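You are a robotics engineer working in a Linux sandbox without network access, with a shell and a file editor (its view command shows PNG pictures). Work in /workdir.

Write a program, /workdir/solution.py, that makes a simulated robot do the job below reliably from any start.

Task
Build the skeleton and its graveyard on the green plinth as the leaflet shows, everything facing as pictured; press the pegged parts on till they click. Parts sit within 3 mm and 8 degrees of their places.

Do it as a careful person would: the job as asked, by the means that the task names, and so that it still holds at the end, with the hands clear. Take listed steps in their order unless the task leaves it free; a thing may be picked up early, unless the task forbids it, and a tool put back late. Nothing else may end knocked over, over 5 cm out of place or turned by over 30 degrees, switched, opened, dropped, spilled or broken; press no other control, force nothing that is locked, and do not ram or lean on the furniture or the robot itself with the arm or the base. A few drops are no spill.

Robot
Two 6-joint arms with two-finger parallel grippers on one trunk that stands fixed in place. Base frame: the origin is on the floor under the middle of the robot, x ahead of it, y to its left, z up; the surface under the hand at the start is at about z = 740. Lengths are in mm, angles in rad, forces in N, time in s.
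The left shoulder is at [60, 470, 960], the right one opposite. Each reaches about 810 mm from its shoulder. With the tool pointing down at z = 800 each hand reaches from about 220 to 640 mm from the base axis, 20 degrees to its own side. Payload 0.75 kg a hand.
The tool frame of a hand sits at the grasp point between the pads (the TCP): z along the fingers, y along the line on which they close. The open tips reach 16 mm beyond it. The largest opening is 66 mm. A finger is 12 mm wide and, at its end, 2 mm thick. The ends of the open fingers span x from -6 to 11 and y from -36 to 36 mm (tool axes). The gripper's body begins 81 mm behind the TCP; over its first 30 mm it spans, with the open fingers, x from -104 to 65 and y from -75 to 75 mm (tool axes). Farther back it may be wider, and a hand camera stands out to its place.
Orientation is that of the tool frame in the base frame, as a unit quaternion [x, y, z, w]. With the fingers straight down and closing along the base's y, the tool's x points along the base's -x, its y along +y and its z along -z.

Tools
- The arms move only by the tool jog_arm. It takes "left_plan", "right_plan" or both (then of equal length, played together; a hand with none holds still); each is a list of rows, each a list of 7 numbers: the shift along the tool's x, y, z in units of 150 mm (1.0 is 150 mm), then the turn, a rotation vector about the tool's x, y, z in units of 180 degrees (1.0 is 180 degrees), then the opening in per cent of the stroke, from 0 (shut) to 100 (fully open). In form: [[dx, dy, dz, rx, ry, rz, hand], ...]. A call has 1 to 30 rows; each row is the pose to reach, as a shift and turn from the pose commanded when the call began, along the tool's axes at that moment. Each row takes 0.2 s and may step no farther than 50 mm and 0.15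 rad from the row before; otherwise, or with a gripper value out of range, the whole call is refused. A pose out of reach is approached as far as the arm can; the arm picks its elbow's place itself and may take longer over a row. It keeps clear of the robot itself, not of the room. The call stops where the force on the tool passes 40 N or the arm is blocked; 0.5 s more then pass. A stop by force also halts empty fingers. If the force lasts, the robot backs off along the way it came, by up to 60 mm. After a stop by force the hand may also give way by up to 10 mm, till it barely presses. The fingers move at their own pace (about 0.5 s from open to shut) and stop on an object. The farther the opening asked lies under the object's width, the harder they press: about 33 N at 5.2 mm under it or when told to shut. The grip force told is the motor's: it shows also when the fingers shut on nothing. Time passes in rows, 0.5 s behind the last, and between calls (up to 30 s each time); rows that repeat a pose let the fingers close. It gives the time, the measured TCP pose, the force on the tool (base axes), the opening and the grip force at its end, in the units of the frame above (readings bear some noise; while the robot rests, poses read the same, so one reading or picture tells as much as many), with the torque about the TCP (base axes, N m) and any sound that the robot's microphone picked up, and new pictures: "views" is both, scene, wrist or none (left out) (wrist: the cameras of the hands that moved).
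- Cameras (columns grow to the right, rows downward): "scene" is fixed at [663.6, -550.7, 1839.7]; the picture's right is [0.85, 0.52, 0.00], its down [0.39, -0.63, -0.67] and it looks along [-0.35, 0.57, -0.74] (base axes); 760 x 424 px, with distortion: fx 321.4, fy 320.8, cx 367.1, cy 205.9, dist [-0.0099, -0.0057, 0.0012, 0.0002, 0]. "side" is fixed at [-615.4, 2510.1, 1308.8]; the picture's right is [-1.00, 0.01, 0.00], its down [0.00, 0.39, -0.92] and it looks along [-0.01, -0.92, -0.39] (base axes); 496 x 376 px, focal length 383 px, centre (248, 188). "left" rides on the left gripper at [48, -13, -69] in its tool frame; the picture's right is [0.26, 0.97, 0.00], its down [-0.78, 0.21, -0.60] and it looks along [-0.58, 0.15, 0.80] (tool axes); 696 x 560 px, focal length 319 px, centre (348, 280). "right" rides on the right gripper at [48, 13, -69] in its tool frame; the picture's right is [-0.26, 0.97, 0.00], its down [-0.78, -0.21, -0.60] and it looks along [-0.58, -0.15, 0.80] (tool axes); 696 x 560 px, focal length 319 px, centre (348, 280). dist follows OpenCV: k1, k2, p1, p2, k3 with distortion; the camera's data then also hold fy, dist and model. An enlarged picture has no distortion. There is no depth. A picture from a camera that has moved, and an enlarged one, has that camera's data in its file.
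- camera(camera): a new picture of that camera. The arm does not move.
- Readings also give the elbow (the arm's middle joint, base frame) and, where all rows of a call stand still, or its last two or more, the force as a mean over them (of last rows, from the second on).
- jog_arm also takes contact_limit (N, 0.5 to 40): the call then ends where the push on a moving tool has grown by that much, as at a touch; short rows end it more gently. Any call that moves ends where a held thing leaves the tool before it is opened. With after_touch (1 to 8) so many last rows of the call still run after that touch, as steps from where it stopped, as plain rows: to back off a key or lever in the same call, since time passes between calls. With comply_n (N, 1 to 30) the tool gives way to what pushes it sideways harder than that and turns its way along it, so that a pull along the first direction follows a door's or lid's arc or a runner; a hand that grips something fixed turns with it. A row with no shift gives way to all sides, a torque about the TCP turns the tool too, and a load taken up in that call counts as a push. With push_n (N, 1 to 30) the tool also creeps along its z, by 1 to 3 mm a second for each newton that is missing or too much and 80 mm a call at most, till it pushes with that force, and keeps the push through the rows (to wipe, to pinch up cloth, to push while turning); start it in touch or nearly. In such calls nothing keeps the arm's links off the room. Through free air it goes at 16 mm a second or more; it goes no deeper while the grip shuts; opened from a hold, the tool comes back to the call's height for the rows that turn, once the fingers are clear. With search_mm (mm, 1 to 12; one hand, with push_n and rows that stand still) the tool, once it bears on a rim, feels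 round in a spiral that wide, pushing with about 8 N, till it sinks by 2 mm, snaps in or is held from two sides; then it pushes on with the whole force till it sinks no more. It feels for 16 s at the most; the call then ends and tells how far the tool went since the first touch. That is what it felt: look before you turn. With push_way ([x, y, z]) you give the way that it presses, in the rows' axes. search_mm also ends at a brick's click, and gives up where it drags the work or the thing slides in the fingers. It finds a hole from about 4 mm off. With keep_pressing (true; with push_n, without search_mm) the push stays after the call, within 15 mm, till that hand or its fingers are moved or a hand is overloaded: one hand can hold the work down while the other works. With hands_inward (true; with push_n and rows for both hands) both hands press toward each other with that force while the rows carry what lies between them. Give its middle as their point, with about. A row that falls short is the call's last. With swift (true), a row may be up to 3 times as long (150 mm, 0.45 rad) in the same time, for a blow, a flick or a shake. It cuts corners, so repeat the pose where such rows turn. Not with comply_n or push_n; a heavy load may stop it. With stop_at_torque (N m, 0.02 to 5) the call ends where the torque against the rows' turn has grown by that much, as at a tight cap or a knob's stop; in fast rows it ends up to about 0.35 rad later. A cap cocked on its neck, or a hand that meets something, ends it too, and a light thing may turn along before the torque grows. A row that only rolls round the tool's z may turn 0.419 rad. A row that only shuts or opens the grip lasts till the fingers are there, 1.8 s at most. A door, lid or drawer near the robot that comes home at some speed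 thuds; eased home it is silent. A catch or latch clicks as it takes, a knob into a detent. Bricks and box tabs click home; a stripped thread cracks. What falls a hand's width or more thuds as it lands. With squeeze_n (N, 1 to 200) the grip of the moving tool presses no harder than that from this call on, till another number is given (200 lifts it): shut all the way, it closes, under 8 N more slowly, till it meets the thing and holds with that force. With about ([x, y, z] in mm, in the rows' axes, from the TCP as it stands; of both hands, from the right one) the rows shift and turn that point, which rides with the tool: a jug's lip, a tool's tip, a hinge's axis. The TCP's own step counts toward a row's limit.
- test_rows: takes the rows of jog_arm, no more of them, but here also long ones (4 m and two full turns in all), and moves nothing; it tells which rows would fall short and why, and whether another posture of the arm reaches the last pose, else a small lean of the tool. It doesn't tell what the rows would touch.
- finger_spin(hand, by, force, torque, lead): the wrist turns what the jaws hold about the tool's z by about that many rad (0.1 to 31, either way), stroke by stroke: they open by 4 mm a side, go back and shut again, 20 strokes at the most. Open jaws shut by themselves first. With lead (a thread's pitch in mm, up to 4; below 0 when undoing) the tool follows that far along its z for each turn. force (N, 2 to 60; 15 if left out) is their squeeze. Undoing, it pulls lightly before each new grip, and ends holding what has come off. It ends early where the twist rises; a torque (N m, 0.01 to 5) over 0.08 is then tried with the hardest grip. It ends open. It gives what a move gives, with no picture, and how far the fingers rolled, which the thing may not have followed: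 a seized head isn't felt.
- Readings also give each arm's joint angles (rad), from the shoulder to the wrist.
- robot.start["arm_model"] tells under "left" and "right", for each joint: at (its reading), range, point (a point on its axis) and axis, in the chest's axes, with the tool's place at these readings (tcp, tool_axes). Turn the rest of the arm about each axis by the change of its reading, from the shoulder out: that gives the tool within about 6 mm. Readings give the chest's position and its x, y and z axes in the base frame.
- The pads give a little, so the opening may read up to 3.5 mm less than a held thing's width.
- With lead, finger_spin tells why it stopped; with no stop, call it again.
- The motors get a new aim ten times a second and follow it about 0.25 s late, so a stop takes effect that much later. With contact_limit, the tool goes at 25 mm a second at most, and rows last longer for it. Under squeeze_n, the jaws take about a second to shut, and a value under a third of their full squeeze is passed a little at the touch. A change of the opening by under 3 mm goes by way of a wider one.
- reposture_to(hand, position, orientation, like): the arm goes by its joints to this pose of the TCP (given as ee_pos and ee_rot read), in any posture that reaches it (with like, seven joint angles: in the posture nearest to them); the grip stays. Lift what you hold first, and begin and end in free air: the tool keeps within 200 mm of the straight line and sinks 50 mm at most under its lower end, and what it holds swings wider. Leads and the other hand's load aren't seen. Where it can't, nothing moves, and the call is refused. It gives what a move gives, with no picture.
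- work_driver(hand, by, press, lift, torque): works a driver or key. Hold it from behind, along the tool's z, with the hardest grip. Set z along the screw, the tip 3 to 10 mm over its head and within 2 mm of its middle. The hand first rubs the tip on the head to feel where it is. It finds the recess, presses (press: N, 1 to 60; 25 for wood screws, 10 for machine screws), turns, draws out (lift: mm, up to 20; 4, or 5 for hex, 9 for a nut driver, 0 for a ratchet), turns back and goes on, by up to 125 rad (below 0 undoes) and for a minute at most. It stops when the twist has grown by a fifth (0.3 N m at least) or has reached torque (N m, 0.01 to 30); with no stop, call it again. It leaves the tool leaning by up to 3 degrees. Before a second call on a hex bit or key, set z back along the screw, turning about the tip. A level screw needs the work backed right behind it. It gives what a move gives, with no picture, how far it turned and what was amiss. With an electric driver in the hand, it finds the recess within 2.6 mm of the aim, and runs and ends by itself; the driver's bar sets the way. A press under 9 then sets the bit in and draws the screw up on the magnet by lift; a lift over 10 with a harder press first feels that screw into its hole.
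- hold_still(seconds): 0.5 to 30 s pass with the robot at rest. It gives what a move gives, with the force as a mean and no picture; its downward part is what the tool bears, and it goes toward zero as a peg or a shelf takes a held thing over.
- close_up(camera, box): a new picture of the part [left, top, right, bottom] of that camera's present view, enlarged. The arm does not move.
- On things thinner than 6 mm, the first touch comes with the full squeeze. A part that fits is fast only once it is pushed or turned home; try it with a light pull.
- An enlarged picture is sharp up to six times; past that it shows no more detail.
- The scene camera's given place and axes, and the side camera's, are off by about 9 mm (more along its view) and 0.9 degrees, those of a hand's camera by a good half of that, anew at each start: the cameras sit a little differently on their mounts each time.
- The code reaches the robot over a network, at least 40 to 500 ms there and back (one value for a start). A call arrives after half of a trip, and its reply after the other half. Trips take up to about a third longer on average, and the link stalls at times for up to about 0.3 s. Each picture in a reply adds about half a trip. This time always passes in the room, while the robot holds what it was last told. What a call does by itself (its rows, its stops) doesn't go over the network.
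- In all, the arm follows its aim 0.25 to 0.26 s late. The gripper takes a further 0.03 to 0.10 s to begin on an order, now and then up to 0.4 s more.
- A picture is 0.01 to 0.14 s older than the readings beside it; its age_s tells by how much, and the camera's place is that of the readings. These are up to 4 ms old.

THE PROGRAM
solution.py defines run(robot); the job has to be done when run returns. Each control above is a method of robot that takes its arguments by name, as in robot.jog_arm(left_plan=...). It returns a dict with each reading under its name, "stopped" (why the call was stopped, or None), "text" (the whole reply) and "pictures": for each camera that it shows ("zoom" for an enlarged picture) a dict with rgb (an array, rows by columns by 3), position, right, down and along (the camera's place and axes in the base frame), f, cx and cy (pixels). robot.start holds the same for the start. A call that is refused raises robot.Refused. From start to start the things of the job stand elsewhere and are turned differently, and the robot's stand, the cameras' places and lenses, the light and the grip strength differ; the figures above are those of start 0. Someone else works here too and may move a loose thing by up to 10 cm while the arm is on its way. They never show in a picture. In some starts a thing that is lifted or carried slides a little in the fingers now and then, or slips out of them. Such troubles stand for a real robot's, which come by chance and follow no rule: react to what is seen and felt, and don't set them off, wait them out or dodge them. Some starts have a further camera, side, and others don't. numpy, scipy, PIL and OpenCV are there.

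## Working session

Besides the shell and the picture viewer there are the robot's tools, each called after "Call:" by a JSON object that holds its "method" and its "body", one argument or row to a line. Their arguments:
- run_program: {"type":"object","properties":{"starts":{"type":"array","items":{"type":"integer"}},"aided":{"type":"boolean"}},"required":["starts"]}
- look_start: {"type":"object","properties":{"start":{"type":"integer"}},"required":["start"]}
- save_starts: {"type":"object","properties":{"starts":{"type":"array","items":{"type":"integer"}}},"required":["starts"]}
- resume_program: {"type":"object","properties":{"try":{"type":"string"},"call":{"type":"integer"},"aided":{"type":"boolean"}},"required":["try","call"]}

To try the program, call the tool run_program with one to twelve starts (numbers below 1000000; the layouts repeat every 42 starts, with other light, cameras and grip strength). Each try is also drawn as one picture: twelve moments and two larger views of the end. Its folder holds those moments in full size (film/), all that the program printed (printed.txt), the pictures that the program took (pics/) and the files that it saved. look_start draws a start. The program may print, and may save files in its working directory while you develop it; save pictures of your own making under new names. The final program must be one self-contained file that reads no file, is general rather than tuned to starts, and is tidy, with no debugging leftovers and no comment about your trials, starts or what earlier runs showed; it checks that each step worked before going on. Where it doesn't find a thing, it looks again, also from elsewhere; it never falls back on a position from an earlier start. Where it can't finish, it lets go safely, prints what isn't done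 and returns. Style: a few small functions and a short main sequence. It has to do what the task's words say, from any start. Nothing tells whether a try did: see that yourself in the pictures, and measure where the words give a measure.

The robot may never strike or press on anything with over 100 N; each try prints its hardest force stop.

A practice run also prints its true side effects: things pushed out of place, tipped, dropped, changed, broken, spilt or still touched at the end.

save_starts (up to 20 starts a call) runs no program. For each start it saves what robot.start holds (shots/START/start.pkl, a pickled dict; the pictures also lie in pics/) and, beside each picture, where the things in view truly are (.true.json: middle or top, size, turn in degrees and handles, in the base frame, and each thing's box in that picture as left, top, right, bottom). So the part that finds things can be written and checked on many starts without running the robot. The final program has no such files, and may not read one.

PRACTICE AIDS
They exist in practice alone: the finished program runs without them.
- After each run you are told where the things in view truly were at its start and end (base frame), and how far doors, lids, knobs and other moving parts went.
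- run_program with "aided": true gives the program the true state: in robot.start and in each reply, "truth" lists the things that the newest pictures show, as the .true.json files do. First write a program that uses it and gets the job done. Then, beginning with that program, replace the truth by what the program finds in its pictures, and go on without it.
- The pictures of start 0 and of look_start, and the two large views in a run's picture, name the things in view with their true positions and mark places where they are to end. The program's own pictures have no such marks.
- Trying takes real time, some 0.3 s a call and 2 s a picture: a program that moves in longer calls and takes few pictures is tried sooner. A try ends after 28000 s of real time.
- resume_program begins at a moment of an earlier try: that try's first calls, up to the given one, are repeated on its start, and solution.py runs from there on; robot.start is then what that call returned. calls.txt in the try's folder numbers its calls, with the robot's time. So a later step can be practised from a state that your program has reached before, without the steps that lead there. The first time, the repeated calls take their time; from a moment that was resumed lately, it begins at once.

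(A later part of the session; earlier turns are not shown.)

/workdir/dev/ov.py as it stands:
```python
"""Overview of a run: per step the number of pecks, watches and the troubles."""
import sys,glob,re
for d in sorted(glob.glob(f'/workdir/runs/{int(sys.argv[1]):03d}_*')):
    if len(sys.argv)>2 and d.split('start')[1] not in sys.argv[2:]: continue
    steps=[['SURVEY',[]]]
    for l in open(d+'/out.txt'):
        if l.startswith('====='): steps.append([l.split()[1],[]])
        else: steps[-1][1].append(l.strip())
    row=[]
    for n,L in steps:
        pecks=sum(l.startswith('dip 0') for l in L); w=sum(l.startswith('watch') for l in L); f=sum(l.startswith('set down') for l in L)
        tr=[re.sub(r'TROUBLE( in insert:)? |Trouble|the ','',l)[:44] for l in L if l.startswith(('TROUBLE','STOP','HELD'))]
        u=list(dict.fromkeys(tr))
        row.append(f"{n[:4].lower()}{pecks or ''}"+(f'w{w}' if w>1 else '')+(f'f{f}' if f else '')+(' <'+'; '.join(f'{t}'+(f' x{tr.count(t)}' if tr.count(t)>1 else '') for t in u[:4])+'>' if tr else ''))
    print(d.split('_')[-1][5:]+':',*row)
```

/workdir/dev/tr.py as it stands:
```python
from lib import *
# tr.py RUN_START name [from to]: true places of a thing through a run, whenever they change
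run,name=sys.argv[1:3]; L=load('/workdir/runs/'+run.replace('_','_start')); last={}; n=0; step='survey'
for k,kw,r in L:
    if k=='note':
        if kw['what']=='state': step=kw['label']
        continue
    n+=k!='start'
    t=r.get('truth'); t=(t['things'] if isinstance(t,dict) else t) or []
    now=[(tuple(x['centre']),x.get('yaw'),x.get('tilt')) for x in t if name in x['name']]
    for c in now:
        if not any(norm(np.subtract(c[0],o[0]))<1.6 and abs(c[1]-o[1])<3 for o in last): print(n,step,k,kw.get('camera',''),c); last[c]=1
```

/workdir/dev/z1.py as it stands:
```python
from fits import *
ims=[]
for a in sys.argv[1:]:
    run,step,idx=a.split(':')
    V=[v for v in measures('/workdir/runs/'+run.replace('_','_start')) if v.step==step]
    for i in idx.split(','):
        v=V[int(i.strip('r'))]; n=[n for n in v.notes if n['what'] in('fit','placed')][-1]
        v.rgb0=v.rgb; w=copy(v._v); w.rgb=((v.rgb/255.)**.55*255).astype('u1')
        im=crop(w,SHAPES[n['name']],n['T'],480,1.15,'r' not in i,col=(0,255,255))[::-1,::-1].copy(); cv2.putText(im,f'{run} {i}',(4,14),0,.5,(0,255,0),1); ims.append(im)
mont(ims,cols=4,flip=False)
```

Call:
{"method": "run_program", "body": {
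  "starts": [161,166,163,135,141,145,154,155,157,159,132,167],
  "aided": true
}}

```text
start 161: the program ran to its end; ended at 2120 s after 1136 calls; force stops 0; side effects: none; picture: runs/040_start161/film.png
truly, at the start (base frame, mm): graveyard plinth middle [339.0, -110.0, 771.0], turned -85.0 degrees; gravestone middle [536.0, -110.0, 776.0], turned -90.0 degrees; grave cross middle [536.0, -186.0, 779.0], turned -90.0 degrees; picket fence middle [481.0, -110.0, 766.0], turned -90.0 degrees; picket fence middle [481.0, -186.0, 766.0], turned -90.0 degrees; toy candle middle [438.0, -148.0, 770.0], turned -90.0 degrees; leg bone middle [514.0, 319.0, 767.0], turned 180.0 degrees; arm bone middle [515.0, 243.0, 768.0], turned 180.0 degrees; leg bone middle [514.0, 281.0, 767.0], turned 180.0 degrees; arm bone middle [515.0, 205.0, 768.0], turned 180.0 degrees; grinning pumpkin middle [463.0, -11.0, 755.0], turned -129.0 degrees; raven middle [375.0, -266.0, 757.0], turned -180.0 degrees; pelvis middle [442.0, 224.0, 753.0], turned 57.0 degrees; backbone middle [408.0, 379.0, 758.0], turned 42.0 degrees; ribcage middle [585.0, 423.0, 765.0], turned -84.0 degrees; grinning skull middle [590.0, 142.0, 773.0], turned 4.0 degrees
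truly, at the end (base frame, mm): graveyard plinth middle [298.0, 3.0, 771.0], turned -89.0 degrees; gravestone middle [339.0, 70.0, 777.0], turned -89.0 degrees; grave cross middle [341.0, -62.0, 780.0], turned -89.0 degrees; picket fence middle [245.0, 69.0, 767.0], turned 91.0 degrees; picket fence middle [246.0, -64.0, 767.0], turned -89.0 degrees; toy candle middle [293.0, -63.0, 771.0], turned -179.0 degrees; leg bone middle [276.0, -12.0, 781.0], turned -179.0 degrees; arm bone middle [298.0, -31.0, 869.0], turned -180.0 degrees; leg bone middle [276.0, 18.0, 781.0], turned -179.0 degrees; arm bone middle [298.0, 37.0, 869.0], turned -180.0 degrees; grinning pumpkin middle [291.0, 69.0, 768.0], turned -90.0 degrees; raven middle [339.0, 67.0, 822.0], turned -89.0 degrees; pelvis middle [324.0, 4.0, 807.0], turned -89.0 degrees; backbone middle [324.0, 4.0, 829.0], turned -90.0 degrees; ribcage middle [324.0, 4.0, 865.0], turned -90.0 degrees; grinning skull middle [324.0, 4.0, 917.0], turned -90.0 degrees
left 0 real 3688

start 166: the program ran to its end; ended at 2543 s after 1247 calls; force stops 0; side effects: none; picture: runs/040_start166/film.png
truly, at the start (base frame, mm): graveyard plinth middle [394.0, -214.0, 771.0], turned -91.0 degrees; gravestone middle [486.0, -360.0, 776.0], turned -90.0 degrees; grave cross middle [486.0, -436.0, 779.0], turned -90.0 degrees; picket fence middle [431.0, -360.0, 766.0], turned -90.0 degrees; picket fence middle [431.0, -436.0, 766.0], turned -90.0 degrees; toy candle middle [388.0, -398.0, 770.0], turned -90.0 degrees; leg bone middle [464.0, 69.0, 767.0], turned 180.0 degrees; arm bone middle [465.0, -7.0, 768.0], turned 180.0 degrees; leg bone middle [464.0, 31.0, 767.0], turned -180.0 degrees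; arm bone middle [465.0, -45.0, 768.0], turned 180.0 degrees; grinning pumpkin middle [270.0, -301.0, 755.0], turned -154.0 degrees; raven middle [399.0, -57.0, 757.0], turned 40.0 degrees; pelvis middle [502.0, -177.0, 753.0], turned -52.0 degrees; backbone middle [342.0, 108.0, 758.0], turned -154.0 degrees; ribcage middle [317.0, -72.0, 765.0], turned 166.0 degrees; grinning skull middle [315.0, 36.0, 773.0], turned 106.0 degrees
truly, at the end (base frame, mm): graveyard plinth middle [291.0, -18.0, 771.0], turned -89.0 degrees; gravestone middle [331.0, 49.0, 777.0], turned -89.0 degrees; grave cross middle [334.0, -83.0, 780.0], turned -89.0 degrees; picket fence middle [237.0, 47.0, 767.0], turned 91.0 degrees; picket fence middle [240.0, -85.0, 767.0], turned -89.0 degrees; toy candle middle [286.0, -84.0, 771.0], turned -180.0 degrees; leg bone middle [269.0, -33.0, 781.0], turned -179.0 degrees; arm bone middle [292.0, -52.0, 869.0], turned -178.0 degrees; leg bone middle [269.0, -3.0, 781.0], turned -180.0 degrees; arm bone middle [290.0, 16.0, 869.0], turned -178.0 degrees; grinning pumpkin middle [283.0, 48.0, 768.0], turned -89.0 degrees; raven middle [331.0, 46.0, 822.0], turned -88.0 degrees; pelvis middle [317.0, -17.0, 807.0], turned -89.0 degrees; backbone middle [317.0, -17.0, 829.0], turned -178.0 degrees; ribcage middle [317.0, -17.0, 865.0], turned 92.0 degrees; grinning skull middle [317.0, -17.0, 917.0], turned -88.0 degrees
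left 0 real 4118

start 163: the program ran to its end; ended at 2599 s after 1293 calls; force stops 0; side effects: none; picture: runs/040_start163/film.png
truly, at the start (base frame, mm): graveyard plinth middle [428.0, -169.0, 771.0], turned -81.0 degrees; gravestone middle [486.0, -360.0, 776.0], turned -90.0 degrees; grave cross middle [486.0, -436.0, 779.0], turned -90.0 degrees; picket fence middle [431.0, -360.0, 766.0], turned -90.0 degrees; picket fence middle [431.0, -436.0, 766.0], turned -90.0 degrees; toy candle middle [388.0, -398.0, 770.0], turned -90.0 degrees; leg bone middle [464.0, 69.0, 767.0], turned 180.0 degrees; arm bone middle [465.0, -7.0, 768.0], turned 180.0 degrees; leg bone middle [464.0, 31.0, 767.0], turned 180.0 degrees; arm bone middle [465.0, -45.0, 768.0], turned 180.0 degrees; grinning pumpkin middle [555.0, -423.0, 755.0], turned -154.0 degrees; raven middle [261.0, -400.0, 757.0], turned 70.0 degrees; pelvis middle [394.0, 77.0, 753.0], turned -88.0 degrees; backbone middle [285.0, -224.0, 758.0], turned 29.0 degrees; ribcage middle [327.0, 39.0, 765.0], turned -91.0 degrees; grinning skull middle [273.0, -87.0, 773.0], turned 56.0 degrees
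truly, at the end (base frame, mm): graveyard plinth middle [305.0, -5.0, 771.0], turned -89.0 degrees; gravestone middle [346.0, 62.0, 777.0], turned -89.0 degrees; grave cross middle [346.0, -71.0, 780.0], turned -89.0 degrees; picket fence middle [252.0, 61.0, 767.0], turned 91.0 degrees; picket fence middle [254.0, -72.0, 767.0], turned -89.0 degrees; toy candle middle [300.0, -71.0, 771.0], turned -178.0 degrees; leg bone middle [284.0, -20.0, 781.0], turned -179.0 degrees; arm bone middle [306.0, -39.0, 869.0], turned -179.0 degrees; leg bone middle [283.0, 10.0, 781.0], turned -179.0 degrees; arm bone middle [305.0, 29.0, 869.0], turned -179.0 degrees; grinning pumpkin middle [298.0, 61.0, 768.0], turned -89.0 degrees; raven middle [346.0, 58.0, 822.0], turned -91.0 degrees; pelvis middle [331.0, -5.0, 807.0], turned -90.0 degrees; backbone middle [331.0, -5.0, 829.0], turned 1.0 degrees; ribcage middle [331.0, -5.0, 865.0], turned 91.0 degrees; grinning skull middle [332.0, -5.0, 917.0], turned -89.0 degrees
left 0 real 4189

start 135: the program ran to its end; ended at 2230 s after 1185 calls; force stops 0; side effects: none; picture: runs/040_start135/film.png
truly, at the start (base frame, mm): graveyard plinth middle [443.0, -93.0, 771.0], turned -25.0 degrees; gravestone middle [486.0, -260.0, 776.0], turned -90.0 degrees; grave cross middle [486.0, -336.0, 779.0], turned -90.0 degrees; picket fence middle [431.0, -260.0, 766.0], turned -90.0 degrees; picket fence middle [431.0, -336.0, 766.0], turned -90.0 degrees; toy candle middle [388.0, -298.0, 770.0], turned -90.0 degrees; leg bone middle [464.0, 169.0, 767.0], turned 180.0 degrees; arm bone middle [465.0, 93.0, 768.0], turned 180.0 degrees; leg bone middle [464.0, 131.0, 767.0], turned 180.0 degrees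; arm bone middle [465.0, 55.0, 768.0], turned 180.0 degrees; grinning pumpkin middle [592.0, -378.0, 755.0], turned 115.0 degrees; raven middle [551.0, -272.0, 757.0], turned -140.0 degrees; pelvis middle [374.0, 163.0, 753.0], turned -29.0 degrees; backbone middle [539.0, 96.0, 758.0], turned -35.0 degrees; ribcage middle [273.0, -7.0, 765.0], turned 56.0 degrees; grinning skull middle [371.0, 69.0, 773.0], turned 138.0 degrees
truly, at the end (base frame, mm): graveyard plinth middle [307.0, 6.0, 771.0], turned -91.0 degrees; gravestone middle [350.0, 72.0, 777.0], turned -91.0 degrees; grave cross middle [348.0, -61.0, 780.0], turned -91.0 degrees; picket fence middle [255.0, 72.0, 767.0], turned 89.0 degrees; picket fence middle [254.0, -60.0, 767.0], turned -91.0 degrees; toy candle middle [300.0, -60.0, 771.0], turned 177.0 degrees; leg bone middle [285.0, -8.0, 781.0], turned 178.0 degrees; arm bone middle [306.0, -28.0, 869.0], turned 179.0 degrees; leg bone middle [285.0, 21.0, 781.0], turned 178.0 degrees; arm bone middle [307.0, 40.0, 869.0], turned 179.0 degrees; grinning pumpkin middle [301.0, 72.0, 768.0], turned -91.0 degrees; raven middle [350.0, 68.0, 822.0], turned -90.0 degrees; pelvis middle [333.0, 6.0, 807.0], turned -91.0 degrees; backbone middle [333.0, 6.0, 829.0], turned 179.0 degrees; ribcage middle [333.0, 6.0, 865.0], turned -91.0 degrees; grinning skull middle [333.0, 5.0, 917.0], turned -91.0 degrees
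left 0 real 3920

start 141: the program ran to its end; ended at 2904 s after 1220 calls; force stops 0; side effects: none; picture: runs/040_start141/film.png
truly, at the start (base frame, mm): graveyard plinth middle [397.0, -74.0, 771.0], turned -92.0 degrees; gravestone middle [486.0, -260.0, 776.0], turned -90.0 degrees; grave cross middle [486.0, -336.0, 779.0], turned -90.0 degrees; picket fence middle [431.0, -260.0, 766.0], turned -90.0 degrees; picket fence middle [431.0, -336.0, 766.0], turned -90.0 degrees; toy candle middle [388.0, -298.0, 770.0], turned -90.0 degrees; leg bone middle [464.0, 169.0, 767.0], turned 180.0 degrees; arm bone middle [465.0, 93.0, 768.0], turned 180.0 degrees; leg bone middle [464.0, 131.0, 767.0], turned 180.0 degrees; arm bone middle [465.0, 55.0, 768.0], turned 180.0 degrees; grinning pumpkin middle [256.0, -49.0, 755.0], turned 104.0 degrees; raven middle [534.0, -73.0, 757.0], turned -116.0 degrees; pelvis middle [258.0, -121.0, 753.0], turned -115.0 degrees; backbone middle [608.0, 198.0, 758.0], turned -74.0 degrees; ribcage middle [272.0, 101.0, 765.0], turned 112.0 degrees; grinning skull middle [365.0, 192.0, 773.0], turned 152.0 degrees
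truly, at the end (base frame, mm): graveyard plinth middle [299.0, 6.0, 771.0], turned -89.0 degrees; gravestone middle [340.0, 73.0, 777.0], turned -89.0 degrees; grave cross middle [343.0, -59.0, 780.0], turned -89.0 degrees; picket fence middle [245.0, 71.0, 767.0], turned 91.0 degrees; picket fence middle [248.0, -62.0, 767.0], turned -89.0 degrees; toy candle middle [295.0, -61.0, 771.0], turned 179.0 degrees; leg bone middle [278.0, -10.0, 781.0], turned -179.0 degrees; arm bone middle [299.0, -28.0, 869.0], turned -180.0 degrees; leg bone middle [277.0, 20.0, 781.0], turned -179.0 degrees; arm bone middle [299.0, 40.0, 869.0], turned -180.0 degrees; grinning pumpkin middle [292.0, 72.0, 768.0], turned -89.0 degrees; raven middle [340.0, 70.0, 822.0], turned -89.0 degrees; pelvis middle [325.0, 6.0, 807.0], turned 91.0 degrees; backbone middle [325.0, 6.0, 829.0], turned 179.0 degrees; ribcage middle [325.0, 6.0, 865.0], turned 90.0 degrees; grinning skull middle [325.0, 6.0, 917.0], turned -90.0 degrees
left 0 real 4268

start 145: the program ran to its end; ended at 2599 s after 1292 calls; force stops 0; side effects: none; picture: runs/040_start145/film.png
truly, at the start (base frame, mm): graveyard plinth middle [405.0, -118.0, 771.0], turned -81.0 degrees; gravestone middle [486.0, -260.0, 776.0], turned -90.0 degrees; grave cross middle [486.0, -336.0, 779.0], turned -90.0 degrees; picket fence middle [431.0, -260.0, 766.0], turned -90.0 degrees; picket fence middle [431.0, -336.0, 766.0], turned -90.0 degrees; toy candle middle [388.0, -298.0, 770.0], turned -90.0 degrees; leg bone middle [464.0, 169.0, 767.0], turned 180.0 degrees; arm bone middle [465.0, 93.0, 768.0], turned 180.0 degrees; leg bone middle [464.0, 131.0, 767.0], turned -180.0 degrees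; arm bone middle [465.0, 55.0, 768.0], turned 180.0 degrees; grinning pumpkin middle [301.0, -413.0, 755.0], turned 108.0 degrees; pelvis middle [366.0, 31.0, 753.0], turned 73.0 degrees; backbone middle [409.0, 201.0, 758.0], turned 178.0 degrees; ribcage middle [267.0, 94.0, 765.0], turned -104.0 degrees; grinning skull middle [539.0, -105.0, 773.0], turned -37.0 degrees; top hat middle [238.0, -331.0, 753.0], turned 19.0 degrees
truly, at the end (base frame, mm): graveyard plinth middle [292.0, -1.0, 771.0], turned -88.0 degrees; gravestone middle [332.0, 67.0, 777.0], turned -88.0 degrees; grave cross middle [336.0, -65.0, 780.0], turned -88.0 degrees; picket fence middle [237.0, 64.0, 767.0], turned 92.0 degrees; picket fence middle [242.0, -69.0, 767.0], turned -88.0 degrees; toy candle middle [288.0, -67.0, 771.0], turned -175.0 degrees; leg bone middle [271.0, -16.0, 781.0], turned -178.0 degrees; arm bone middle [292.0, -34.0, 869.0], turned -179.0 degrees; leg bone middle [270.0, 13.0, 781.0], turned -177.0 degrees; arm bone middle [292.0, 34.0, 869.0], turned -179.0 degrees; grinning pumpkin middle [283.0, 65.0, 768.0], turned -88.0 degrees; pelvis middle [318.0, 0.0, 807.0], turned -89.0 degrees; ribcage middle [318.0, 0.0, 865.0], turned 91.0 degrees; grinning skull middle [318.0, 0.0, 917.0], turned -89.0 degrees; top hat middle [319.0, 0.0, 956.0], turned 107.0 degrees; spider leg middle [338.0, 310.0, 772.0], turned -90.0 degrees
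left 0 real 4339

start 154: the program ran to its end; ended at 2875 s after 1360 calls; force stops 0; side effects: none; picture: runs/040_start154/film.png
truly, at the start (base frame, mm): graveyard plinth middle [475.0, -214.0, 771.0], turned -85.0 degrees; gravestone middle [536.0, -360.0, 776.0], turned -90.0 degrees; grave cross middle [536.0, -436.0, 779.0], turned -90.0 degrees; picket fence middle [481.0, -360.0, 766.0], turned -90.0 degrees; picket fence middle [481.0, -436.0, 766.0], turned -90.0 degrees; toy candle middle [438.0, -398.0, 770.0], turned -90.0 degrees; leg bone middle [514.0, 69.0, 767.0], turned 180.0 degrees; arm bone middle [515.0, -7.0, 768.0], turned 180.0 degrees; leg bone middle [514.0, 31.0, 767.0], turned 180.0 degrees; arm bone middle [515.0, -45.0, 768.0], turned 180.0 degrees; grinning pumpkin middle [310.0, -317.0, 755.0], turned 127.0 degrees; raven middle [306.0, -234.0, 757.0], turned -128.0 degrees; pelvis middle [405.0, -3.0, 753.0], turned -28.0 degrees; backbone middle [240.0, 45.0, 758.0], turned -160.0 degrees; ribcage middle [315.0, -21.0, 765.0], turned -26.0 degrees; grinning skull middle [357.0, -144.0, 773.0], turned 98.0 degrees
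truly, at the end (base frame, mm): graveyard plinth middle [284.0, -19.0, 771.0], turned -93.0 degrees; gravestone middle [330.0, 45.0, 777.0], turned -93.0 degrees; grave cross middle [323.0, -87.0, 780.0], turned -93.0 degrees; picket fence middle [229.0, -82.0, 767.0], turned -93.0 degrees; leg bone middle [262.0, -32.0, 781.0], turned 177.0 degrees; arm bone middle [283.0, -53.0, 869.0], turned 178.0 degrees; leg bone middle [263.0, -3.0, 781.0], turned 177.0 degrees; arm bone middle [286.0, 15.0, 869.0], turned 178.0 degrees; grinning pumpkin middle [282.0, 48.0, 768.0], turned -93.0 degrees; pelvis middle [310.0, -20.0, 807.0], turned -93.0 degrees; ribcage middle [310.0, -20.0, 865.0], turned -92.0 degrees; grinning skull middle [311.0, -20.0, 917.0], turned -93.0 degrees; top hat middle [312.0, -20.0, 956.0], turned -85.0 degrees; spider abdomen middle [296.0, 305.0, 761.0], turned -110.0 degrees; spider head middle [291.0, 457.0, 754.0], turned -72.0 degrees; cobweb stand middle [451.0, 382.0, 760.0], turned -90.0 degrees
left 0 real 4387

start 155: the program ran to its end; ended at 2201 s after 1159 calls; force stops 0; side effects: none; picture: runs/040_start155/film.png
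truly, at the start (base frame, mm): graveyard plinth middle [400.0, -126.0, 771.0], turned 179.0 degrees; gravestone middle [486.0, -260.0, 776.0], turned -90.0 degrees; grave cross middle [486.0, -336.0, 779.0], turned -90.0 degrees; picket fence middle [431.0, -260.0, 766.0], turned -90.0 degrees; picket fence middle [431.0, -336.0, 766.0], turned -90.0 degrees; toy candle middle [388.0, -298.0, 770.0], turned -90.0 degrees; leg bone middle [464.0, 169.0, 767.0], turned 180.0 degrees; arm bone middle [465.0, 93.0, 768.0], turned 180.0 degrees; leg bone middle [464.0, 131.0, 767.0], turned 180.0 degrees; arm bone middle [465.0, 55.0, 768.0], turned 180.0 degrees; grinning pumpkin middle [279.0, -351.0, 755.0], turned 68.0 degrees; raven middle [334.0, 2.0, 757.0], turned 66.0 degrees; pelvis middle [535.0, 36.0, 753.0], turned -92.0 degrees; backbone middle [294.0, 197.0, 758.0], turned -107.0 degrees; ribcage middle [366.0, 115.0, 765.0], turned -170.0 degrees; grinning skull middle [398.0, 4.0, 773.0], turned 157.0 degrees
truly, at the end (base frame, mm): graveyard plinth middle [301.0, 5.0, 771.0], turned -90.0 degrees; gravestone middle [343.0, 72.0, 777.0], turned -90.0 degrees; grave cross middle [344.0, -61.0, 780.0], turned -90.0 degrees; picket fence middle [249.0, 71.0, 767.0], turned 90.0 degrees; picket fence middle [249.0, -61.0, 767.0], turned -90.0 degrees; toy candle middle [295.0, -61.0, 771.0], turned -180.0 degrees; leg bone middle [280.0, -10.0, 781.0], turned -180.0 degrees; arm bone middle [302.0, -29.0, 869.0], turned -179.0 degrees; leg bone middle [279.0, 20.0, 781.0], turned -180.0 degrees; arm bone middle [301.0, 39.0, 869.0], turned -179.0 degrees; grinning pumpkin middle [295.0, 71.0, 768.0], turned -91.0 degrees; raven middle [343.0, 68.0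, 822.0], turned -90.0 degrees; pelvis middle [327.0, 5.0, 807.0], turned -90.0 degrees; backbone middle [327.0, 5.0, 829.0], turned -179.0 degrees; ribcage middle [327.0, 5.0, 865.0], turned 91.0 degrees; grinning skull middle [328.0, 5.0, 917.0], turned -89.0 degrees
left 0 real 3842

start 157: the program ran to its end; ended at 2820 s after 1279 calls; force stops 0; side effects: none; picture: runs/040_start157/film.png
truly, at the start (base frame, mm): graveyard plinth middle [427.0, -159.0, 771.0], turned 178.0 degrees; gravestone middle [486.0, -360.0, 776.0], turned -90.0 degrees; grave cross middle [486.0, -436.0, 779.0], turned -90.0 degrees; picket fence middle [431.0, -360.0, 766.0], turned -90.0 degrees; picket fence middle [431.0, -436.0, 766.0], turned -90.0 degrees; toy candle middle [388.0, -398.0, 770.0], turned -90.0 degrees; leg bone middle [464.0, 69.0, 767.0], turned 180.0 degrees; arm bone middle [465.0, -7.0, 768.0], turned 180.0 degrees; leg bone middle [464.0, 31.0, 767.0], turned 180.0 degrees; arm bone middle [465.0, -45.0, 768.0], turned 180.0 degrees; grinning pumpkin middle [277.0, -382.0, 755.0], turned -30.0 degrees; raven middle [262.0, -283.0, 757.0], turned 7.0 degrees; pelvis middle [537.0, -44.0, 753.0], turned -69.0 degrees; backbone middle [389.0, 9.0, 758.0], turned -174.0 degrees; ribcage middle [339.0, 113.0, 765.0], turned -141.0 degrees; grinning skull middle [312.0, -31.0, 773.0], turned -174.0 degrees
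truly, at the end (base frame, mm): graveyard plinth middle [304.0, -16.0, 771.0], turned -93.0 degrees; picket fence middle [256.0, 52.0, 767.0], turned 87.0 degrees; picket fence middle [249.0, -80.0, 767.0], turned -93.0 degrees; leg bone middle [282.0, -30.0, 781.0], turned 177.0 degrees; arm bone middle [304.0, -51.0, 869.0], turned 179.0 degrees; leg bone middle [284.0, 1.0, 781.0], turned 175.0 degrees; arm bone middle [305.0, 17.0, 869.0], turned 179.0 degrees; ribcage middle [330.0, -18.0, 865.0], turned 89.0 degrees; grinning skull middle [331.0, -18.0, 917.0], turned -92.0 degrees; top hat middle [332.0, -18.0, 956.0], turned 98.0 degrees; cobweb stand middle [401.0, 382.0, 760.0], turned -90.0 degrees; spider abdomen middle [246.0, 305.0, 761.0], turned -110.0 degrees; door wall middle [338.0, -588.0, 778.0], turned -90.0 degrees; window wall middle [383.0, -588.0, 778.0], turned -90.0 degrees; spider leg middle [422.0, 210.0, 772.0], turned -90.0 degrees; window wall middle [428.0, -588.0, 778.0], turned -90.0 degrees
left 0 real 4427

start 159: the program ran to its end; ended at 2913 s after 1312 calls; force stops 0; side effects: none; picture: runs/040_start159/film.png
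truly, at the start (base frame, mm): graveyard plinth middle [436.0, -131.0, 771.0], turned -144.0 degrees; gravestone middle [486.0, -310.0, 776.0], turned -90.0 degrees; grave cross middle [486.0, -386.0, 779.0], turned -90.0 degrees; picket fence middle [431.0, -310.0, 766.0], turned -90.0 degrees; picket fence middle [431.0, -386.0, 766.0], turned -90.0 degrees; toy candle middle [388.0, -348.0, 770.0], turned -90.0 degrees; leg bone middle [464.0, 119.0, 767.0], turned 180.0 degrees; arm bone middle [465.0, 43.0, 768.0], turned 180.0 degrees; leg bone middle [464.0, 81.0, 767.0], turned 180.0 degrees; arm bone middle [465.0, 5.0, 768.0], turned 180.0 degrees; grinning pumpkin middle [586.0, -417.0, 755.0], turned 172.0 degrees; pelvis middle [254.0, -122.0, 753.0], turned -138.0 degrees; backbone middle [536.0, 58.0, 758.0], turned -172.0 degrees; ribcage middle [327.0, 165.0, 765.0], turned -121.0 degrees; grinning skull middle [266.0, -23.0, 773.0], turned 175.0 degrees; top hat middle [251.0, -249.0, 753.0], turned -24.0 degrees
truly, at the end (base frame, mm): graveyard plinth middle [298.0, 2.0, 771.0], turned -88.0 degrees; gravestone middle [339.0, 69.0, 777.0], turned -89.0 degrees; grave cross middle [342.0, -63.0, 780.0], turned -88.0 degrees; picket fence middle [244.0, 67.0, 767.0], turned 91.0 degrees; picket fence middle [248.0, -66.0, 767.0], turned -88.0 degrees; toy candle middle [294.0, -64.0, 771.0], turned 180.0 degrees; leg bone middle [277.0, -13.0, 781.0], turned -179.0 degrees; arm bone middle [299.0, -32.0, 869.0], turned -179.0 degrees; leg bone middle [276.0, 17.0, 781.0], turned -180.0 degrees; arm bone middle [298.0, 36.0, 869.0], turned -179.0 degrees; grinning pumpkin middle [291.0, 68.0, 768.0], turned -90.0 degrees; raven middle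 [339.0, 66.0, 822.0], turned -89.0 degrees; pelvis middle [324.0, 3.0, 807.0], turned 91.0 degrees; backbone middle [324.0, 3.0, 829.0], turned 92.0 degrees; ribcage middle [324.0, 3.0, 865.0], turned 91.0 degrees; grinning skull middle [325.0, 3.0, 917.0], turned -88.0 degrees
left 0 real 4371

start 132: the program ran to its end; ended at 2407 s after 1273 calls; force stops 0; side effects: none; picture: runs/040_start132/film.png
truly, at the start (base frame, mm): graveyard plinth middle [451.0, -143.0, 771.0], turned -90.0 degrees; gravestone middle [536.0, -310.0, 776.0], turned -90.0 degrees; grave cross middle [536.0, -386.0, 779.0], turned -90.0 degrees; picket fence middle [481.0, -310.0, 766.0], turned -90.0 degrees; picket fence middle [481.0, -386.0, 766.0], turned -90.0 degrees; toy candle middle [438.0, -348.0, 770.0], turned -90.0 degrees; leg bone middle [514.0, 119.0, 767.0], turned 180.0 degrees; arm bone middle [515.0, 43.0, 768.0], turned 180.0 degrees; leg bone middle [514.0, 81.0, 767.0], turned -180.0 degrees; arm bone middle [515.0, 5.0, 768.0], turned 180.0 degrees; grinning pumpkin middle [295.0, -235.0, 755.0], turned 32.0 degrees; raven middle [589.0, -453.0, 757.0], turned -5.0 degrees; pelvis middle [347.0, -152.0, 753.0], turned 89.0 degrees; backbone middle [553.0, -107.0, 758.0], turned -12.0 degrees; ribcage middle [295.0, 158.0, 765.0], turned 156.0 degrees; grinning skull middle [432.0, 39.0, 773.0], turned 28.0 degrees
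truly, at the end (base frame, mm): graveyard plinth middle [300.0, -3.0, 771.0], turned -90.0 degrees; gravestone middle [341.0, 64.0, 777.0], turned -90.0 degrees; grave cross middle [342.0, -69.0, 780.0], turned -90.0 degrees; picket fence middle [247.0, 63.0, 767.0], turned 90.0 degrees; picket fence middle [248.0, -69.0, 767.0], turned -90.0 degrees; toy candle middle [294.0, -69.0, 771.0], turned 180.0 degrees; leg bone middle [276.0, -24.0, 786.0], turned -178.0 degrees; arm bone middle [300.0, -37.0, 869.0], turned -180.0 degrees; leg bone middle [278.0, 12.0, 781.0], turned -180.0 degrees; arm bone middle [300.0, 31.0, 869.0], turned -180.0 degrees; grinning pumpkin middle [293.0, 63.0, 768.0], turned -90.0 degrees; raven middle [341.0, 61.0, 822.0], turned -91.0 degrees; pelvis middle [326.0, -3.0, 807.0], turned 90.0 degrees; backbone middle [326.0, -3.0, 829.0], turned -90.0 degrees; ribcage middle [326.0, -3.0, 865.0], turned 90.0 degrees; grinning skull middle [326.0, -3.0, 917.0], turned -90.0 degrees
left 0 real 4279

start 167: the program ran to its end; ended at 2189 s after 1125 calls; force stops 0; side effects: none; picture: runs/040_start167/film.png
truly, at the start (base frame, mm): graveyard plinth middle [443.0, -116.0, 771.0], turned 95.0 degrees; gravestone middle [536.0, -310.0, 776.0], turned -90.0 degrees; grave cross middle [536.0, -386.0, 779.0], turned -90.0 degrees; picket fence middle [481.0, -310.0, 766.0], turned -90.0 degrees; picket fence middle [481.0, -386.0, 766.0], turned -90.0 degrees; toy candle middle [438.0, -348.0, 770.0], turned -90.0 degrees; leg bone middle [514.0, 119.0, 767.0], turned 180.0 degrees; arm bone middle [515.0, 43.0, 768.0], turned 180.0 degrees; leg bone middle [514.0, 81.0, 767.0], turned 180.0 degrees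; arm bone middle [515.0, 5.0, 768.0], turned 180.0 degrees; grinning pumpkin middle [267.0, -258.0, 755.0], turned 171.0 degrees; raven middle [550.0, -204.0, 757.0], turned 29.0 degrees; pelvis middle [267.0, -63.0, 753.0], turned -35.0 degrees; backbone middle [446.0, 41.0, 758.0], turned -62.0 degrees; ribcage middle [413.0, 106.0, 765.0], turned 35.0 degrees; grinning skull middle [269.0, 202.0, 773.0], turned 84.0 degrees
truly, at the end (base frame, mm): graveyard plinth middle [304.0, 2.0, 771.0], turned -90.0 degrees; gravestone middle [347.0, 68.0, 777.0], turned -90.0 degrees; grave cross middle [346.0, -65.0, 780.0], turned -90.0 degrees; picket fence middle [252.0, 68.0, 767.0], turned 90.0 degrees; picket fence middle [252.0, -64.0, 767.0], turned -90.0 degrees; toy candle middle [298.0, -65.0, 771.0], turned 180.0 degrees; leg bone middle [282.0, -13.0, 781.0], turned 180.0 degrees; arm bone middle [304.0, -32.0, 869.0], turned 179.0 degrees; leg bone middle [283.0, 17.0, 781.0], turned 179.0 degrees; arm bone middle [305.0, 36.0, 869.0], turned 179.0 degrees; grinning pumpkin middle [298.0, 68.0, 768.0], turned -90.0 degrees; pelvis middle [330.0, 2.0, 807.0], turned -90.0 degrees; backbone middle [330.0, 2.0, 829.0], turned -91.0 degrees; ribcage middle [330.0, 2.0, 865.0], turned -91.0 degrees; grinning skull middle [331.0, 2.0, 917.0], turned -91.0 degrees; top hat middle [332.0, 2.0, 956.0], turned -109.0 degrees
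left 0 real 3737
```

```bash
cd /workdir; ls runs/040_start132; python dev/ov.py 040 2>&1 | cut -c1-260; awk '/===== LEG/{c++} c==1' runs/040_start132/out.txt | cut -c1-200; awk '/===== LEG/{c++} c==2' runs/040_start132/out.txt | cut -c1-200 | head -24
```

```text
calls.txt
film
film.png
log.pkl
out.txt
pics
printed.txt
solution.py
132: survf1 fenc1 fenc3 cros1 grav2 cand1 pump1 rave1f1 pelv1 leg1 leg7w3 back1 ribc1 arm1 arm2 skul1 hat1
135: survf3 fenc1 fenc1 cros1 grav2 cand1 pump1f1 rave1 pelv1 leg1 leg2 back1 ribc1 arm1 arm1 skul1 hat1
141: survf4 fenc2 fenc1 cros1 grav1 cand1 pump1 rave1 pelv1 leg1 leg1 back1f1 ribc1 arm1 arm4 skul1 hat1
145: survf3 fenc1 fenc1 cros1 grav2 cand1 pump1 rave1f1 pelv1 leg1 leg1 back1 ribc1 arm1 arm7w2 skul1 hat1 <STOP None [ 0.8 -1.1  2.3 -0.2  0.5 -0.4] [ ; ('arm could not get there')>
154: survf4 fenc1 fenc1 cros2 grav7w2 cand1 pump1 rave1 pelv1 leg1 leg4 back1 ribc1 arm2 arm1 skul1 hat1
155: survf4 fenc1 fenc1 cros1 grav1 cand1 pump1 rave1 pelv1 <Lost(pelvis)> leg1 leg2 back1 ribc1 arm2 arm2 skul1 hat1
157: survf5 fenc1 fenc1 cros1 grav2 cand1 pump2 rave1 pelv1f1 leg4 leg1 back2 ribc1 arm3 arm1 skul1 hat1
159: survf3 fenc3 fenc1 cros2 grav1 cand1 pump1f1 rave1f2 <STOP None [ 0.2 -1.2  2.4  0.7  0.5 -2.6] [-; ('arm could not get there') x3; STOP None [ 0.2 -1.2  2.4  0.8  0.5 -2.6] [ ; STOP None [ 0.2 -1.2  2.4  0.8  0.5 -2.6] [0> pelv1 leg1 leg2 back1 ribc1 arm
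161: survf1 fenc1 fenc1 cros1 grav1 cand1 pump1 rave1 pelv1 leg1 leg1 back1 <Lost(backbone)> ribc2 arm1 arm1 skul2f1 hat1
163: survf4 fenc1 fenc3 cros1 grav1 cand1 pump1f1 rave1 pelv1 <Lost(pelvis)> leg2 leg1 back1 ribc1 arm2 arm1 skul1 <skull and its seat cannot be made out> hat1
166: survf5 fenc2 fenc1 cros1 grav1 cand2 pump2 rave1 pelv1 leg4 leg1 back1 ribc1 arm1 arm1 skul1 hat1
167: survf2 fenc1 fenc1 cros1 grav1 cand1 pump1 rave1f1 pelv1 leg1 leg1 back1 ribc1 arm3 arm1 skul1 hat1
===== LEG call 667 real 2241
  plan leg left cost 7.94 lean 15.0 15.0 w 8 from [540.2  77.3] goal [308.9   5.7 793.3   0.    0.  180. ]
  locate rack 0.64 8.37 [ 1.1 -0.6  0.5  0.2 -0.8 -0.1]
  sighted leg 0.54 [-0.4 -0.2  0.7 -0.3  0.3  0.5]
  sighted leg 0.67 [-0.2 -0.5  1.4 -0.  -0.1 -0.1]
  width 6.8 8 [ 0.3  0.  -0. ]
  lock left 0.72 1908.88 [-0.7 -1.4 -0.5  0.1 -0.1  0.2]
  watch 1.19 270 [ 0.   1.  -0.3] [ 0.3 -0.9  1.9  1.5  1.2 -1.5]
  lock right 0.66 2086.57 [ 1.3  0.4 -0.7 -0.1 -0.2 -0. ]
  measure [ 0.  -0.7 26.9 -0.   0.1  0.5] dH [-0.6  0.1  0.2 -0.1  0.1 -0.2] dB [-0.2  0.1  0.2] [-0.1  0.   0.1] 0.63 0.88 0.56 0.71 0.60 0.44!
    aimed 5 [-0.6  1.4 13.6] 0.05
  measure [-0.7  1.2 12.9  0.6  0.1 -0.2] dH [-0.   0.1  0.8 -0.1  0.  -0. ] dB [ 0.3  0.1 -0. ] [-0.1  0.   0. ] 0.64 0.89 0.57 0.73 0.60 0.67!
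    aimed 0 [-0.7  1.2 12.9] 0.27
    dip 0 [-0.2 -0.3  7.5]
    dip 4 [ 0.5 -2.4  2.2]
  measure [ 0.4 -0.7  2.1 -0.2 -0.1  0.2] dH [-0.4  0.   0.3 -0.3  0.3 -0.4] dB [-1.6 -0.3 -0.2] [-0.7  0.2  0.1] 0.66 0.86 0.56 0.73 0.64 0.54!
    press 2 [ 0.3 -0.6 -0.4 -0.  -0.3  0.3] [ 2.3 -2.8  4.2] 6.8
  measure [ 0.5 -0.1  0.2  0.1 -0.4  0.6] dH [-0.1 -0.1 -0.2 -0.1 -0.  -0.2] dB [-0.5 -0.1 -0.2] [-0.6 -0.4 -0.1] 0.66 0.86 0.56 0.72 0.66 0.78!
  lock right 0.65 2155.0 [-0.4  0.  -0.4 -0.  -0.1 -0.1]
  check right 0.51 0.65 211.94 0.65 [-0.1  0.5  0.9  0.4  0.3  1.2]
===== LEG call 726 real 2378
  plan leg left cost 5.88 lean 5.0 5.0 w 8 from [541.2 114.2] goal [ 307.1  -21.6  793.3   -0.    -0.  -179.9]
  locate rack 0.66 10.81 [-0.1  0.4  0.3 -0.2 -0.1  0. ]
  sighted leg 0.59 [-0.9 -0.3  1.2 -0.5  0.4  0.3]
  sighted leg 0.56 [-0.2 -0.5  1.2 -0.2 -0.3 -0. ]
  width 6.9 8 [-0.4  0.  -0.2]
  lock left 0.74 2026.23 [ 0.  -0.1 -0.3  0.1 -0.2  0. ]
  watch 0.84 270 [ 0.   1.  -0.3] [ 0.3 -0.9  2.   1.4  1.2 -1.5]
  lock right 0.65 2189.0 [ 1.3  0.2 -1.3 -0.1 -0.1  0. ]
  measure [ 0.6 -0.2 26.5  0.2  0.1  0.8] dH [-0.   0.1  0.1 -0.2  0.3 -0.7] dB [-0.3  0.1  0. ] [-0.2  0.   0.2] 0.63 0.87 0.54 0.77 0.60 0.44!
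    aimed 1 [-0.4  0.8 13.1] 0.32
  measure [-0.5 -0.8 11.5 -0.3 -0.3 -0.5] dH [ 0.5 -1.4  1.9  0.4 -0.6  0.3] dB [ 0.1  0.2 -0.2] [ 0.3 -0.   0.2] 0.58 0.78 0.55 0.76 0.62 0.45
    aimed 2 [-0.8  0.6 12.1] 0.46
    dip 0 [-1.   0.4  9.6]
    dip 4 [-1.3  0.6  9.6]
    dip 6 [-1.4  0.8  9.5]
    dip 8 [-1.5  0.9  9.5]
    swung 0.5 0.5 [ 1.4  0.9  0.4 -0.5  0.1  0.1]
  measure [-0.7  1.   9.6 -0.3 -0.4 -0.6] dH [-1.2  0.  -0.3  0.1 -0.  -0.1] dB [-0.  -0.1  0. ] [-0.2  0.3 -0.1] 0.56 0.74 0.56 0.76 0.50 0.54!
    aimed 6 [-0.7  1.1 11.8] 0.47
  measure [-0.7  0.9 11.7 -0.1 -0.4 -0.5] dH [-0.2  0.1  0.1  0.2  0.1  0.2] dB [ 0.3 -0.1  0. ] [-0.2  0.   0. ] 0.59 0.76 0.56 0.76 0.55 0.52!
    aimed 0 [-0.7  0.9 11.7] 0.33
    dip 0 [0.2 0.1 9.3]
    dip 4 [0.1 0.1 9.2]
```

```bash
cd /workdir; awk '/===== LEG/{c++} /===== BACK/{c++} c==2' runs/040_start132/out.txt | cut -c1-200 | tail -n +25; cd dev; export OMP_NUM_THREADS=1; python fits.py 040_132:leg;  python tr.py 040_132 leg | tail -12
```

```text
    dip 6 [-0.2  0.6  9.3]
    dip 8 [-0.4  0.8  9.3]
    swung 0.5 0.51 [ 0.   1.7  0.6 -0.7  0.2 -0.1]
  measure [-0.4 -0.4  9.  -0.5 -0.4 -0.5] dH [ 0.1 -1.   0.7  0.2  0.  -0. ] dB [ 0.   0.1 -0.3] [ 0.2 -0.1 -0.2] 0.57 0.76 0.56 0.77 0.50 0.42
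    aimed 2 [-0.3  0.4 12.7] 0.59
  measure [-0.8 -0.8 12.2 -0.6 -0.4 -0.6] dH [ 0.7 -1.3  0.9  0.4 -0.3 -0.1] dB [-0.2 -0.1 -0.4] [ 0.4 -0.1  0.3] 0.57 0.78 0.56 0.78 0.57 0.46
    aimed 2 [-0.6  1.2 12. ] 0.46
    dip 0 [ 0.4 -0.1  8.5]
    dip 4 [-0.1  0.5  8.5]
    dip 6 [-0.1  0.3  8.6]
    dip 8 [-0.2  0.6  8.5]
  measure [ 0.   3.7  9.8  0.5 -0.2 -0.7] dH [-0.   2.8 -1.8 -1.  -0.1 -0. ] dB [ 0.  -0.1  0.5] [-0.3  0.1 -0.2] 0.58 0.81 0.55 0.77 0.54 0.39
    aimed 5 [-0.7  1.4 11.3] 0.86
  measure [-0.8 -0.5 10.5 -0.4 -0.5 -0.4] dH [-0.2 -1.6  1.   0.7  0.2 -0.1] dB [ 0.1  0.2 -0.2] [ 0.1 -0.1  0.1] 0.59 0.75 0.55 0.77 0.56 0.46
    aimed 2 [ 0.1  0.9 10.8] 0.53
    dip 0 [0.4 1.1 9.1]
    dip 4 [0.2 1.  9. ]
    dip 6 [0.1 1.2 9. ]
    dip 8 [-0.1  1.4  9. ]
  measure [ 0.3  3.6 10.   0.3 -0.2 -0.5] dH [-0.1  2.  -1.4 -0.6 -0.1 -0. ] dB [-0.1 -0.1  0.3] [-0.2  0.2 -0.3] 0.60 0.82 0.55 0.77 0.53 0.42
    aimed 1 [-0.5  0.9 13. ] 0.23
  measure [-1.  -0.9 12.2 -0.4 -0.5 -0.4] dH [ 0.6 -1.3  1.2  0.6 -0.   0.2] dB [ 0.2  0.3 -0.4] [ 0.2 -0.2  0.2] 0.57 0.75 0.56 0.78 0.54 0.41
    aimed 3 [-0.3  0.5 12.7] 0.55
    dip 0 [-0.7  0.5  9.2]
    dip 4 [-0.8  0.6  9.1]
    dip 6 [-0.9  0.7  9.2]
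    dip 8 [-1.1  1.   9.2]
  measure [-0.4 -0.3  8.7 -0.4 -0.3 -0.2] dH [-1.1 -1.4  0.4  0.1  0.4 -0.3] dB [-0.1  0.1 -0. ] [ 0.2  0.2 -0. ] 0.57 0.77 0.55 0.75 0.52 0.45
  watch 1.72 340 [ 0.8  0.4 -0.5] [ 1.8 -1.5  2.1 -1.1  0.9  1.9]
  lock right 0.6 3008.06 [ 0.7  0.8  0.1  0.1 -0.1 -0.3]
    swung 0.39 0.43 [-1.1  4.9  0.9  1.3 -0.9 -0.4]
  measure [-5.4  2.3  7.3  0.3  0.  -0.7] dH [ 4.3  1.7  1.5 -1.   0.4  0.2] dB [ 0.  -0.1  0.2] [ 0.6 -0.5  0.6] 0.58 0.75 0.52 0.60 0.39 0.48!
    aimed 0 [ 0.   0.7 10.9] 0.32
    swung 0.38 0.44 [ 2.9 -1.1  0.6  1.2 -4.5  0.8]
  measure [ 2.7 -1.4 10.8  0.3 -0.4 -0.3] dH [-2.  -1.2 -0.1  0.6 -0.9  0.2] dB [ 0.  -0.1  0.2] [-0.1  0.2 -0.2] 0.61 0.90 0.51 0.62 0.38 0.36
    aimed 4 [-0.3  1.  12.6] 0.17
    dip 0 [0.8 0.1 7.4]
    dip 4 [0.6 0.4 7.3]
    dip 6 [0.5 0.5 7.3]
    dip 8 [0.2 1.  7.3]
    swung 0.41 0.4 [-1.   2.   0.6  0.6 -0.6  0.4]
  measure [-2.4 -0.   5.2  0.7 -0.2  0.4] dH [ 2.  -1.2  2.2 -0.6  0.3 -0.3] dB [ 0.4  0.1 -0.1] [ 0.3 -0.2  0.1] 0.60 0.83 0.52 0.59 0.41 0.43
    press 2 [-2.5  0.4  5.   0.7 -0.1  0.3] [-1.2  2.3  3.2] 6.8
    press 4 [-2.4  0.5  4.9  0.9 -0.2  0.4] [ 2.2 -7.3  8.8] 6.8
    press 6 [-2.4  0.6  4.8  1.1 -0.4  0.6] [ 2.8 -4.6 11.4] 6.8
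    press 8 [-2.3  0.6  4.7  1.4 -0.8  0.9] [ 2.9 -5.9 13.4] 6.8
    press 11 [-2.2  0.4  4.7  1.5 -1.1  1.3] [-1.3  4.  13.2] 6.8
    press 14 [-1.9  0.2  4.6  1.6 -1.7  1.7] [-0.9  4.7 16.6] 6.8
    press 17 [-1.5  0.1  4.3  1.9 -2.3  2.2] [ 1.8 -3.9 19.5] 6.8
    swung 0.38 0.38 [ 0.   1.1  0.6  0.7 -0.1  0.1]
  measure [-2.6  0.1  4.8  2.5 -2.   2.6] dH [ 0.8 -1.1  0.8 -0.6  0.6 -0.4] dB [-0.  -0.5 -0.3] [ 0.  -0.2  0.2] 0.58 0.83 0.52 0.61 0.38 0.42
    aimed 4 [-0.2  0.5 12.8] 0.64
    swung 0.35 0.32 [-0.3  2.2  0.9  0.9  0.8 -2.2]
  measure [-1.3 -0.1 11.1  0.4 -0.1 -0.3] dH [ 1.2 -0.8  1.8 -0.4 -0.1  0.4] dB [-0.2  0.2 -0. ] [ 0.1 -0.2  0.1] 0.60 0.92 0.50 0.62 0.35 0.45
    aimed 5 [-0.2  0.4 12.1] 0.47
    dip 0 [0.4 1.1 7.5]
    dip 4 [ 0.5 -1.   3.6]
    swung 0.4 0.4 [ 0.3  1.2  0.1  0.2 -0.4 -0.2]
  measure [-0.9 -0.4  2.6 -0.1 -0.2 -1.1] dH [ 2.   1.3  0.6  0.3 -0.1  0.5] dB [0.2 0.3 0.7] [-0.3 -0.1 -0.2] 0.59 0.91 0.53 0.61 0.40 0.41
    press 2 [-0.7  0.   1.7 -0.1 -0.2 -0.9] [-2.   3.8  2.7] 6.8
    press 4 [-0.3  0.1  1.7  0.  -0.4 -0.7] [-0.6  1.2  7.2] 6.8
    press 6 [-0.2  0.2  1.6  0.1 -0.8 -0.4] [ 2.2 -3.1 11.3] 6.8
    press 8 [ 0.1  0.1  1.6  0.2 -1.1 -0.2] [-1.7  5.6 10.6] 6.8
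    press 11 [ 0.2  0.2  1.4  0.6 -1.6  0.1] [ 1.8 -3.2 13.9] 6.8
    press 14 [ 0.6  0.3  1.2  0.8 -2.   0.7] [ 1.8 -1.7 17.8] 6.8
    press 17 [ 1.5  0.3  0.6  1.1 -2.7  1. ] [ 2.4 -0.7 19.5] 6.8
    eased [ 1.   0.5  1.1  1.1 -2.7  1.3]
    swung 0.38 0.39 [-1.1 -1.9  0.8 -0.9  5.   0.2]
  measure [-0.5 -0.2  0.7  1.4 -2.   1.6] dH [ 1.  -0.6  0.7 -0.2  0.7 -0.3] dB [ 0.  -0.3 -0.1] [-0.   0.2 -0. ] 0.58 0.90 0.53 0.62 0.38 0.42
  lock right 0.59 3180.15 [-0.4  0.5 -0.7 -0.2  0.3  0.1]
  check right 0.45 0.18 155.92 3.23 [-1.3  2.9 -0.8  0.3  0.2  1. ]
  lock left 0.7 2142.47 [ 0.1  0.1  0.2  0.1 -0.2 -0.1]
  check left 0.67 0.31 89.3 1.92 [-0.8 -1.6 -0.9 -0.   0.1  1.2]
  watch 0.93 340 [ 0.9  0.  -0.5] [ 1.8 -0.6  0.9 -0.9  1.8  0.4]
  lock right 0.64 2183.12 [-0.7  0.8  0.6  0.1  0.1 -0. ]
  check right 0.43 0.41 109.42 1.74 [ 0.6 -1.7 -0.2  0.7  0.   1.4]
040_132:leg ['0lra', '1lle', '2lle', '3lpl', '4rpl', '5lplle', '6rplle', '7lplle', '8rplle', '9lplle', '10rplle', '11lplle', '12rplle', '13rpl', '14rle', '15lra', '16lle', '17lle', '18lpl', '19rpl', '20lplle', '21rplle', '22lplle', '23rplle', '24lplle', '25rplle', '26lplle', '27rplle', '28lplle', '29rplle', '30lplle', '31rplle', '32lplle', '33rplle', '34lplle', '35rplle', '36lplle', '37rplle', '38lplle', '39rplle', '40lplle', '41rplle', '42rpl', '43lplle', '44rplle', '45lplle', '46rplle', '47lplle', '48rplle', '49lplle', '50rplle', '51lplle', '52rplle', '53lplle', '54rplle', '55lplle', '56rplle', '57rpl', '58rle', '59lpl']
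872 leg jog_arm  ((276.0, -25.0, 799.0), 180.0, 2)
876 leg jog_arm  ((274.0, -26.0, 799.0), 180.0, 2)
880 leg jog_arm  ((274.0, -25.0, 795.0), 179.0, 2)
881 leg jog_arm  ((274.0, -24.0, 791.0), 179.0, 2)
888 leg jog_arm  ((273.0, -25.0, 791.0), -180.0, 1)
892 leg jog_arm  ((272.0, -26.0, 790.0), -179.0, 2)
898 leg jog_arm  ((278.0, -26.0, 786.0), -178.0, 12)
951 backbone jog_arm  ((278.0, -28.0, 786.0), -178.0, 12)
951 backbone jog_arm  ((281.0, 9.0, 781.0), -180.0, 0)
1013 ribcage jog_arm  ((280.0, 10.0, 781.0), 180.0, 0)
1205 skull jog_arm  ((276.0, -24.0, 786.0), -177.0, 12)
1205 skull jog_arm  ((278.0, 13.0, 781.0), -180.0, 0)
```

```bash
cd /workdir/dev; export OMP_NUM_THREADS=1; rm -f /tmp/m.png; python z1.py 040_132:leg:20,21,22,23,25,43,44,r44,56,r56,58,r58; cat tr.py
```

```text
from lib import *
# tr.py RUN_START name [from to]: true places of a thing through a run, whenever they change
run,name=sys.argv[1:3]; L=load('/workdir/runs/'+run.replace('_','_start')); last={}; n=0; step='survey'
for k,kw,r in L:
    if k=='note':
        if kw['what']=='state': step=kw['label']
        continue
    n+=k!='start'
    t=r.get('truth'); t=(t['things'] if isinstance(t,dict) else t) or []
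    now=[(tuple(x['centre']),x.get('yaw'),x.get('tilt')) for x in t if name in x['name']]
    for c in now:
        if not any(norm(np.subtract(c[0],o[0]))<1.6 and abs(c[1]-o[1])<3 for o in last): print(n,step,k,kw.get('camera',''),c); last[c]=1
```

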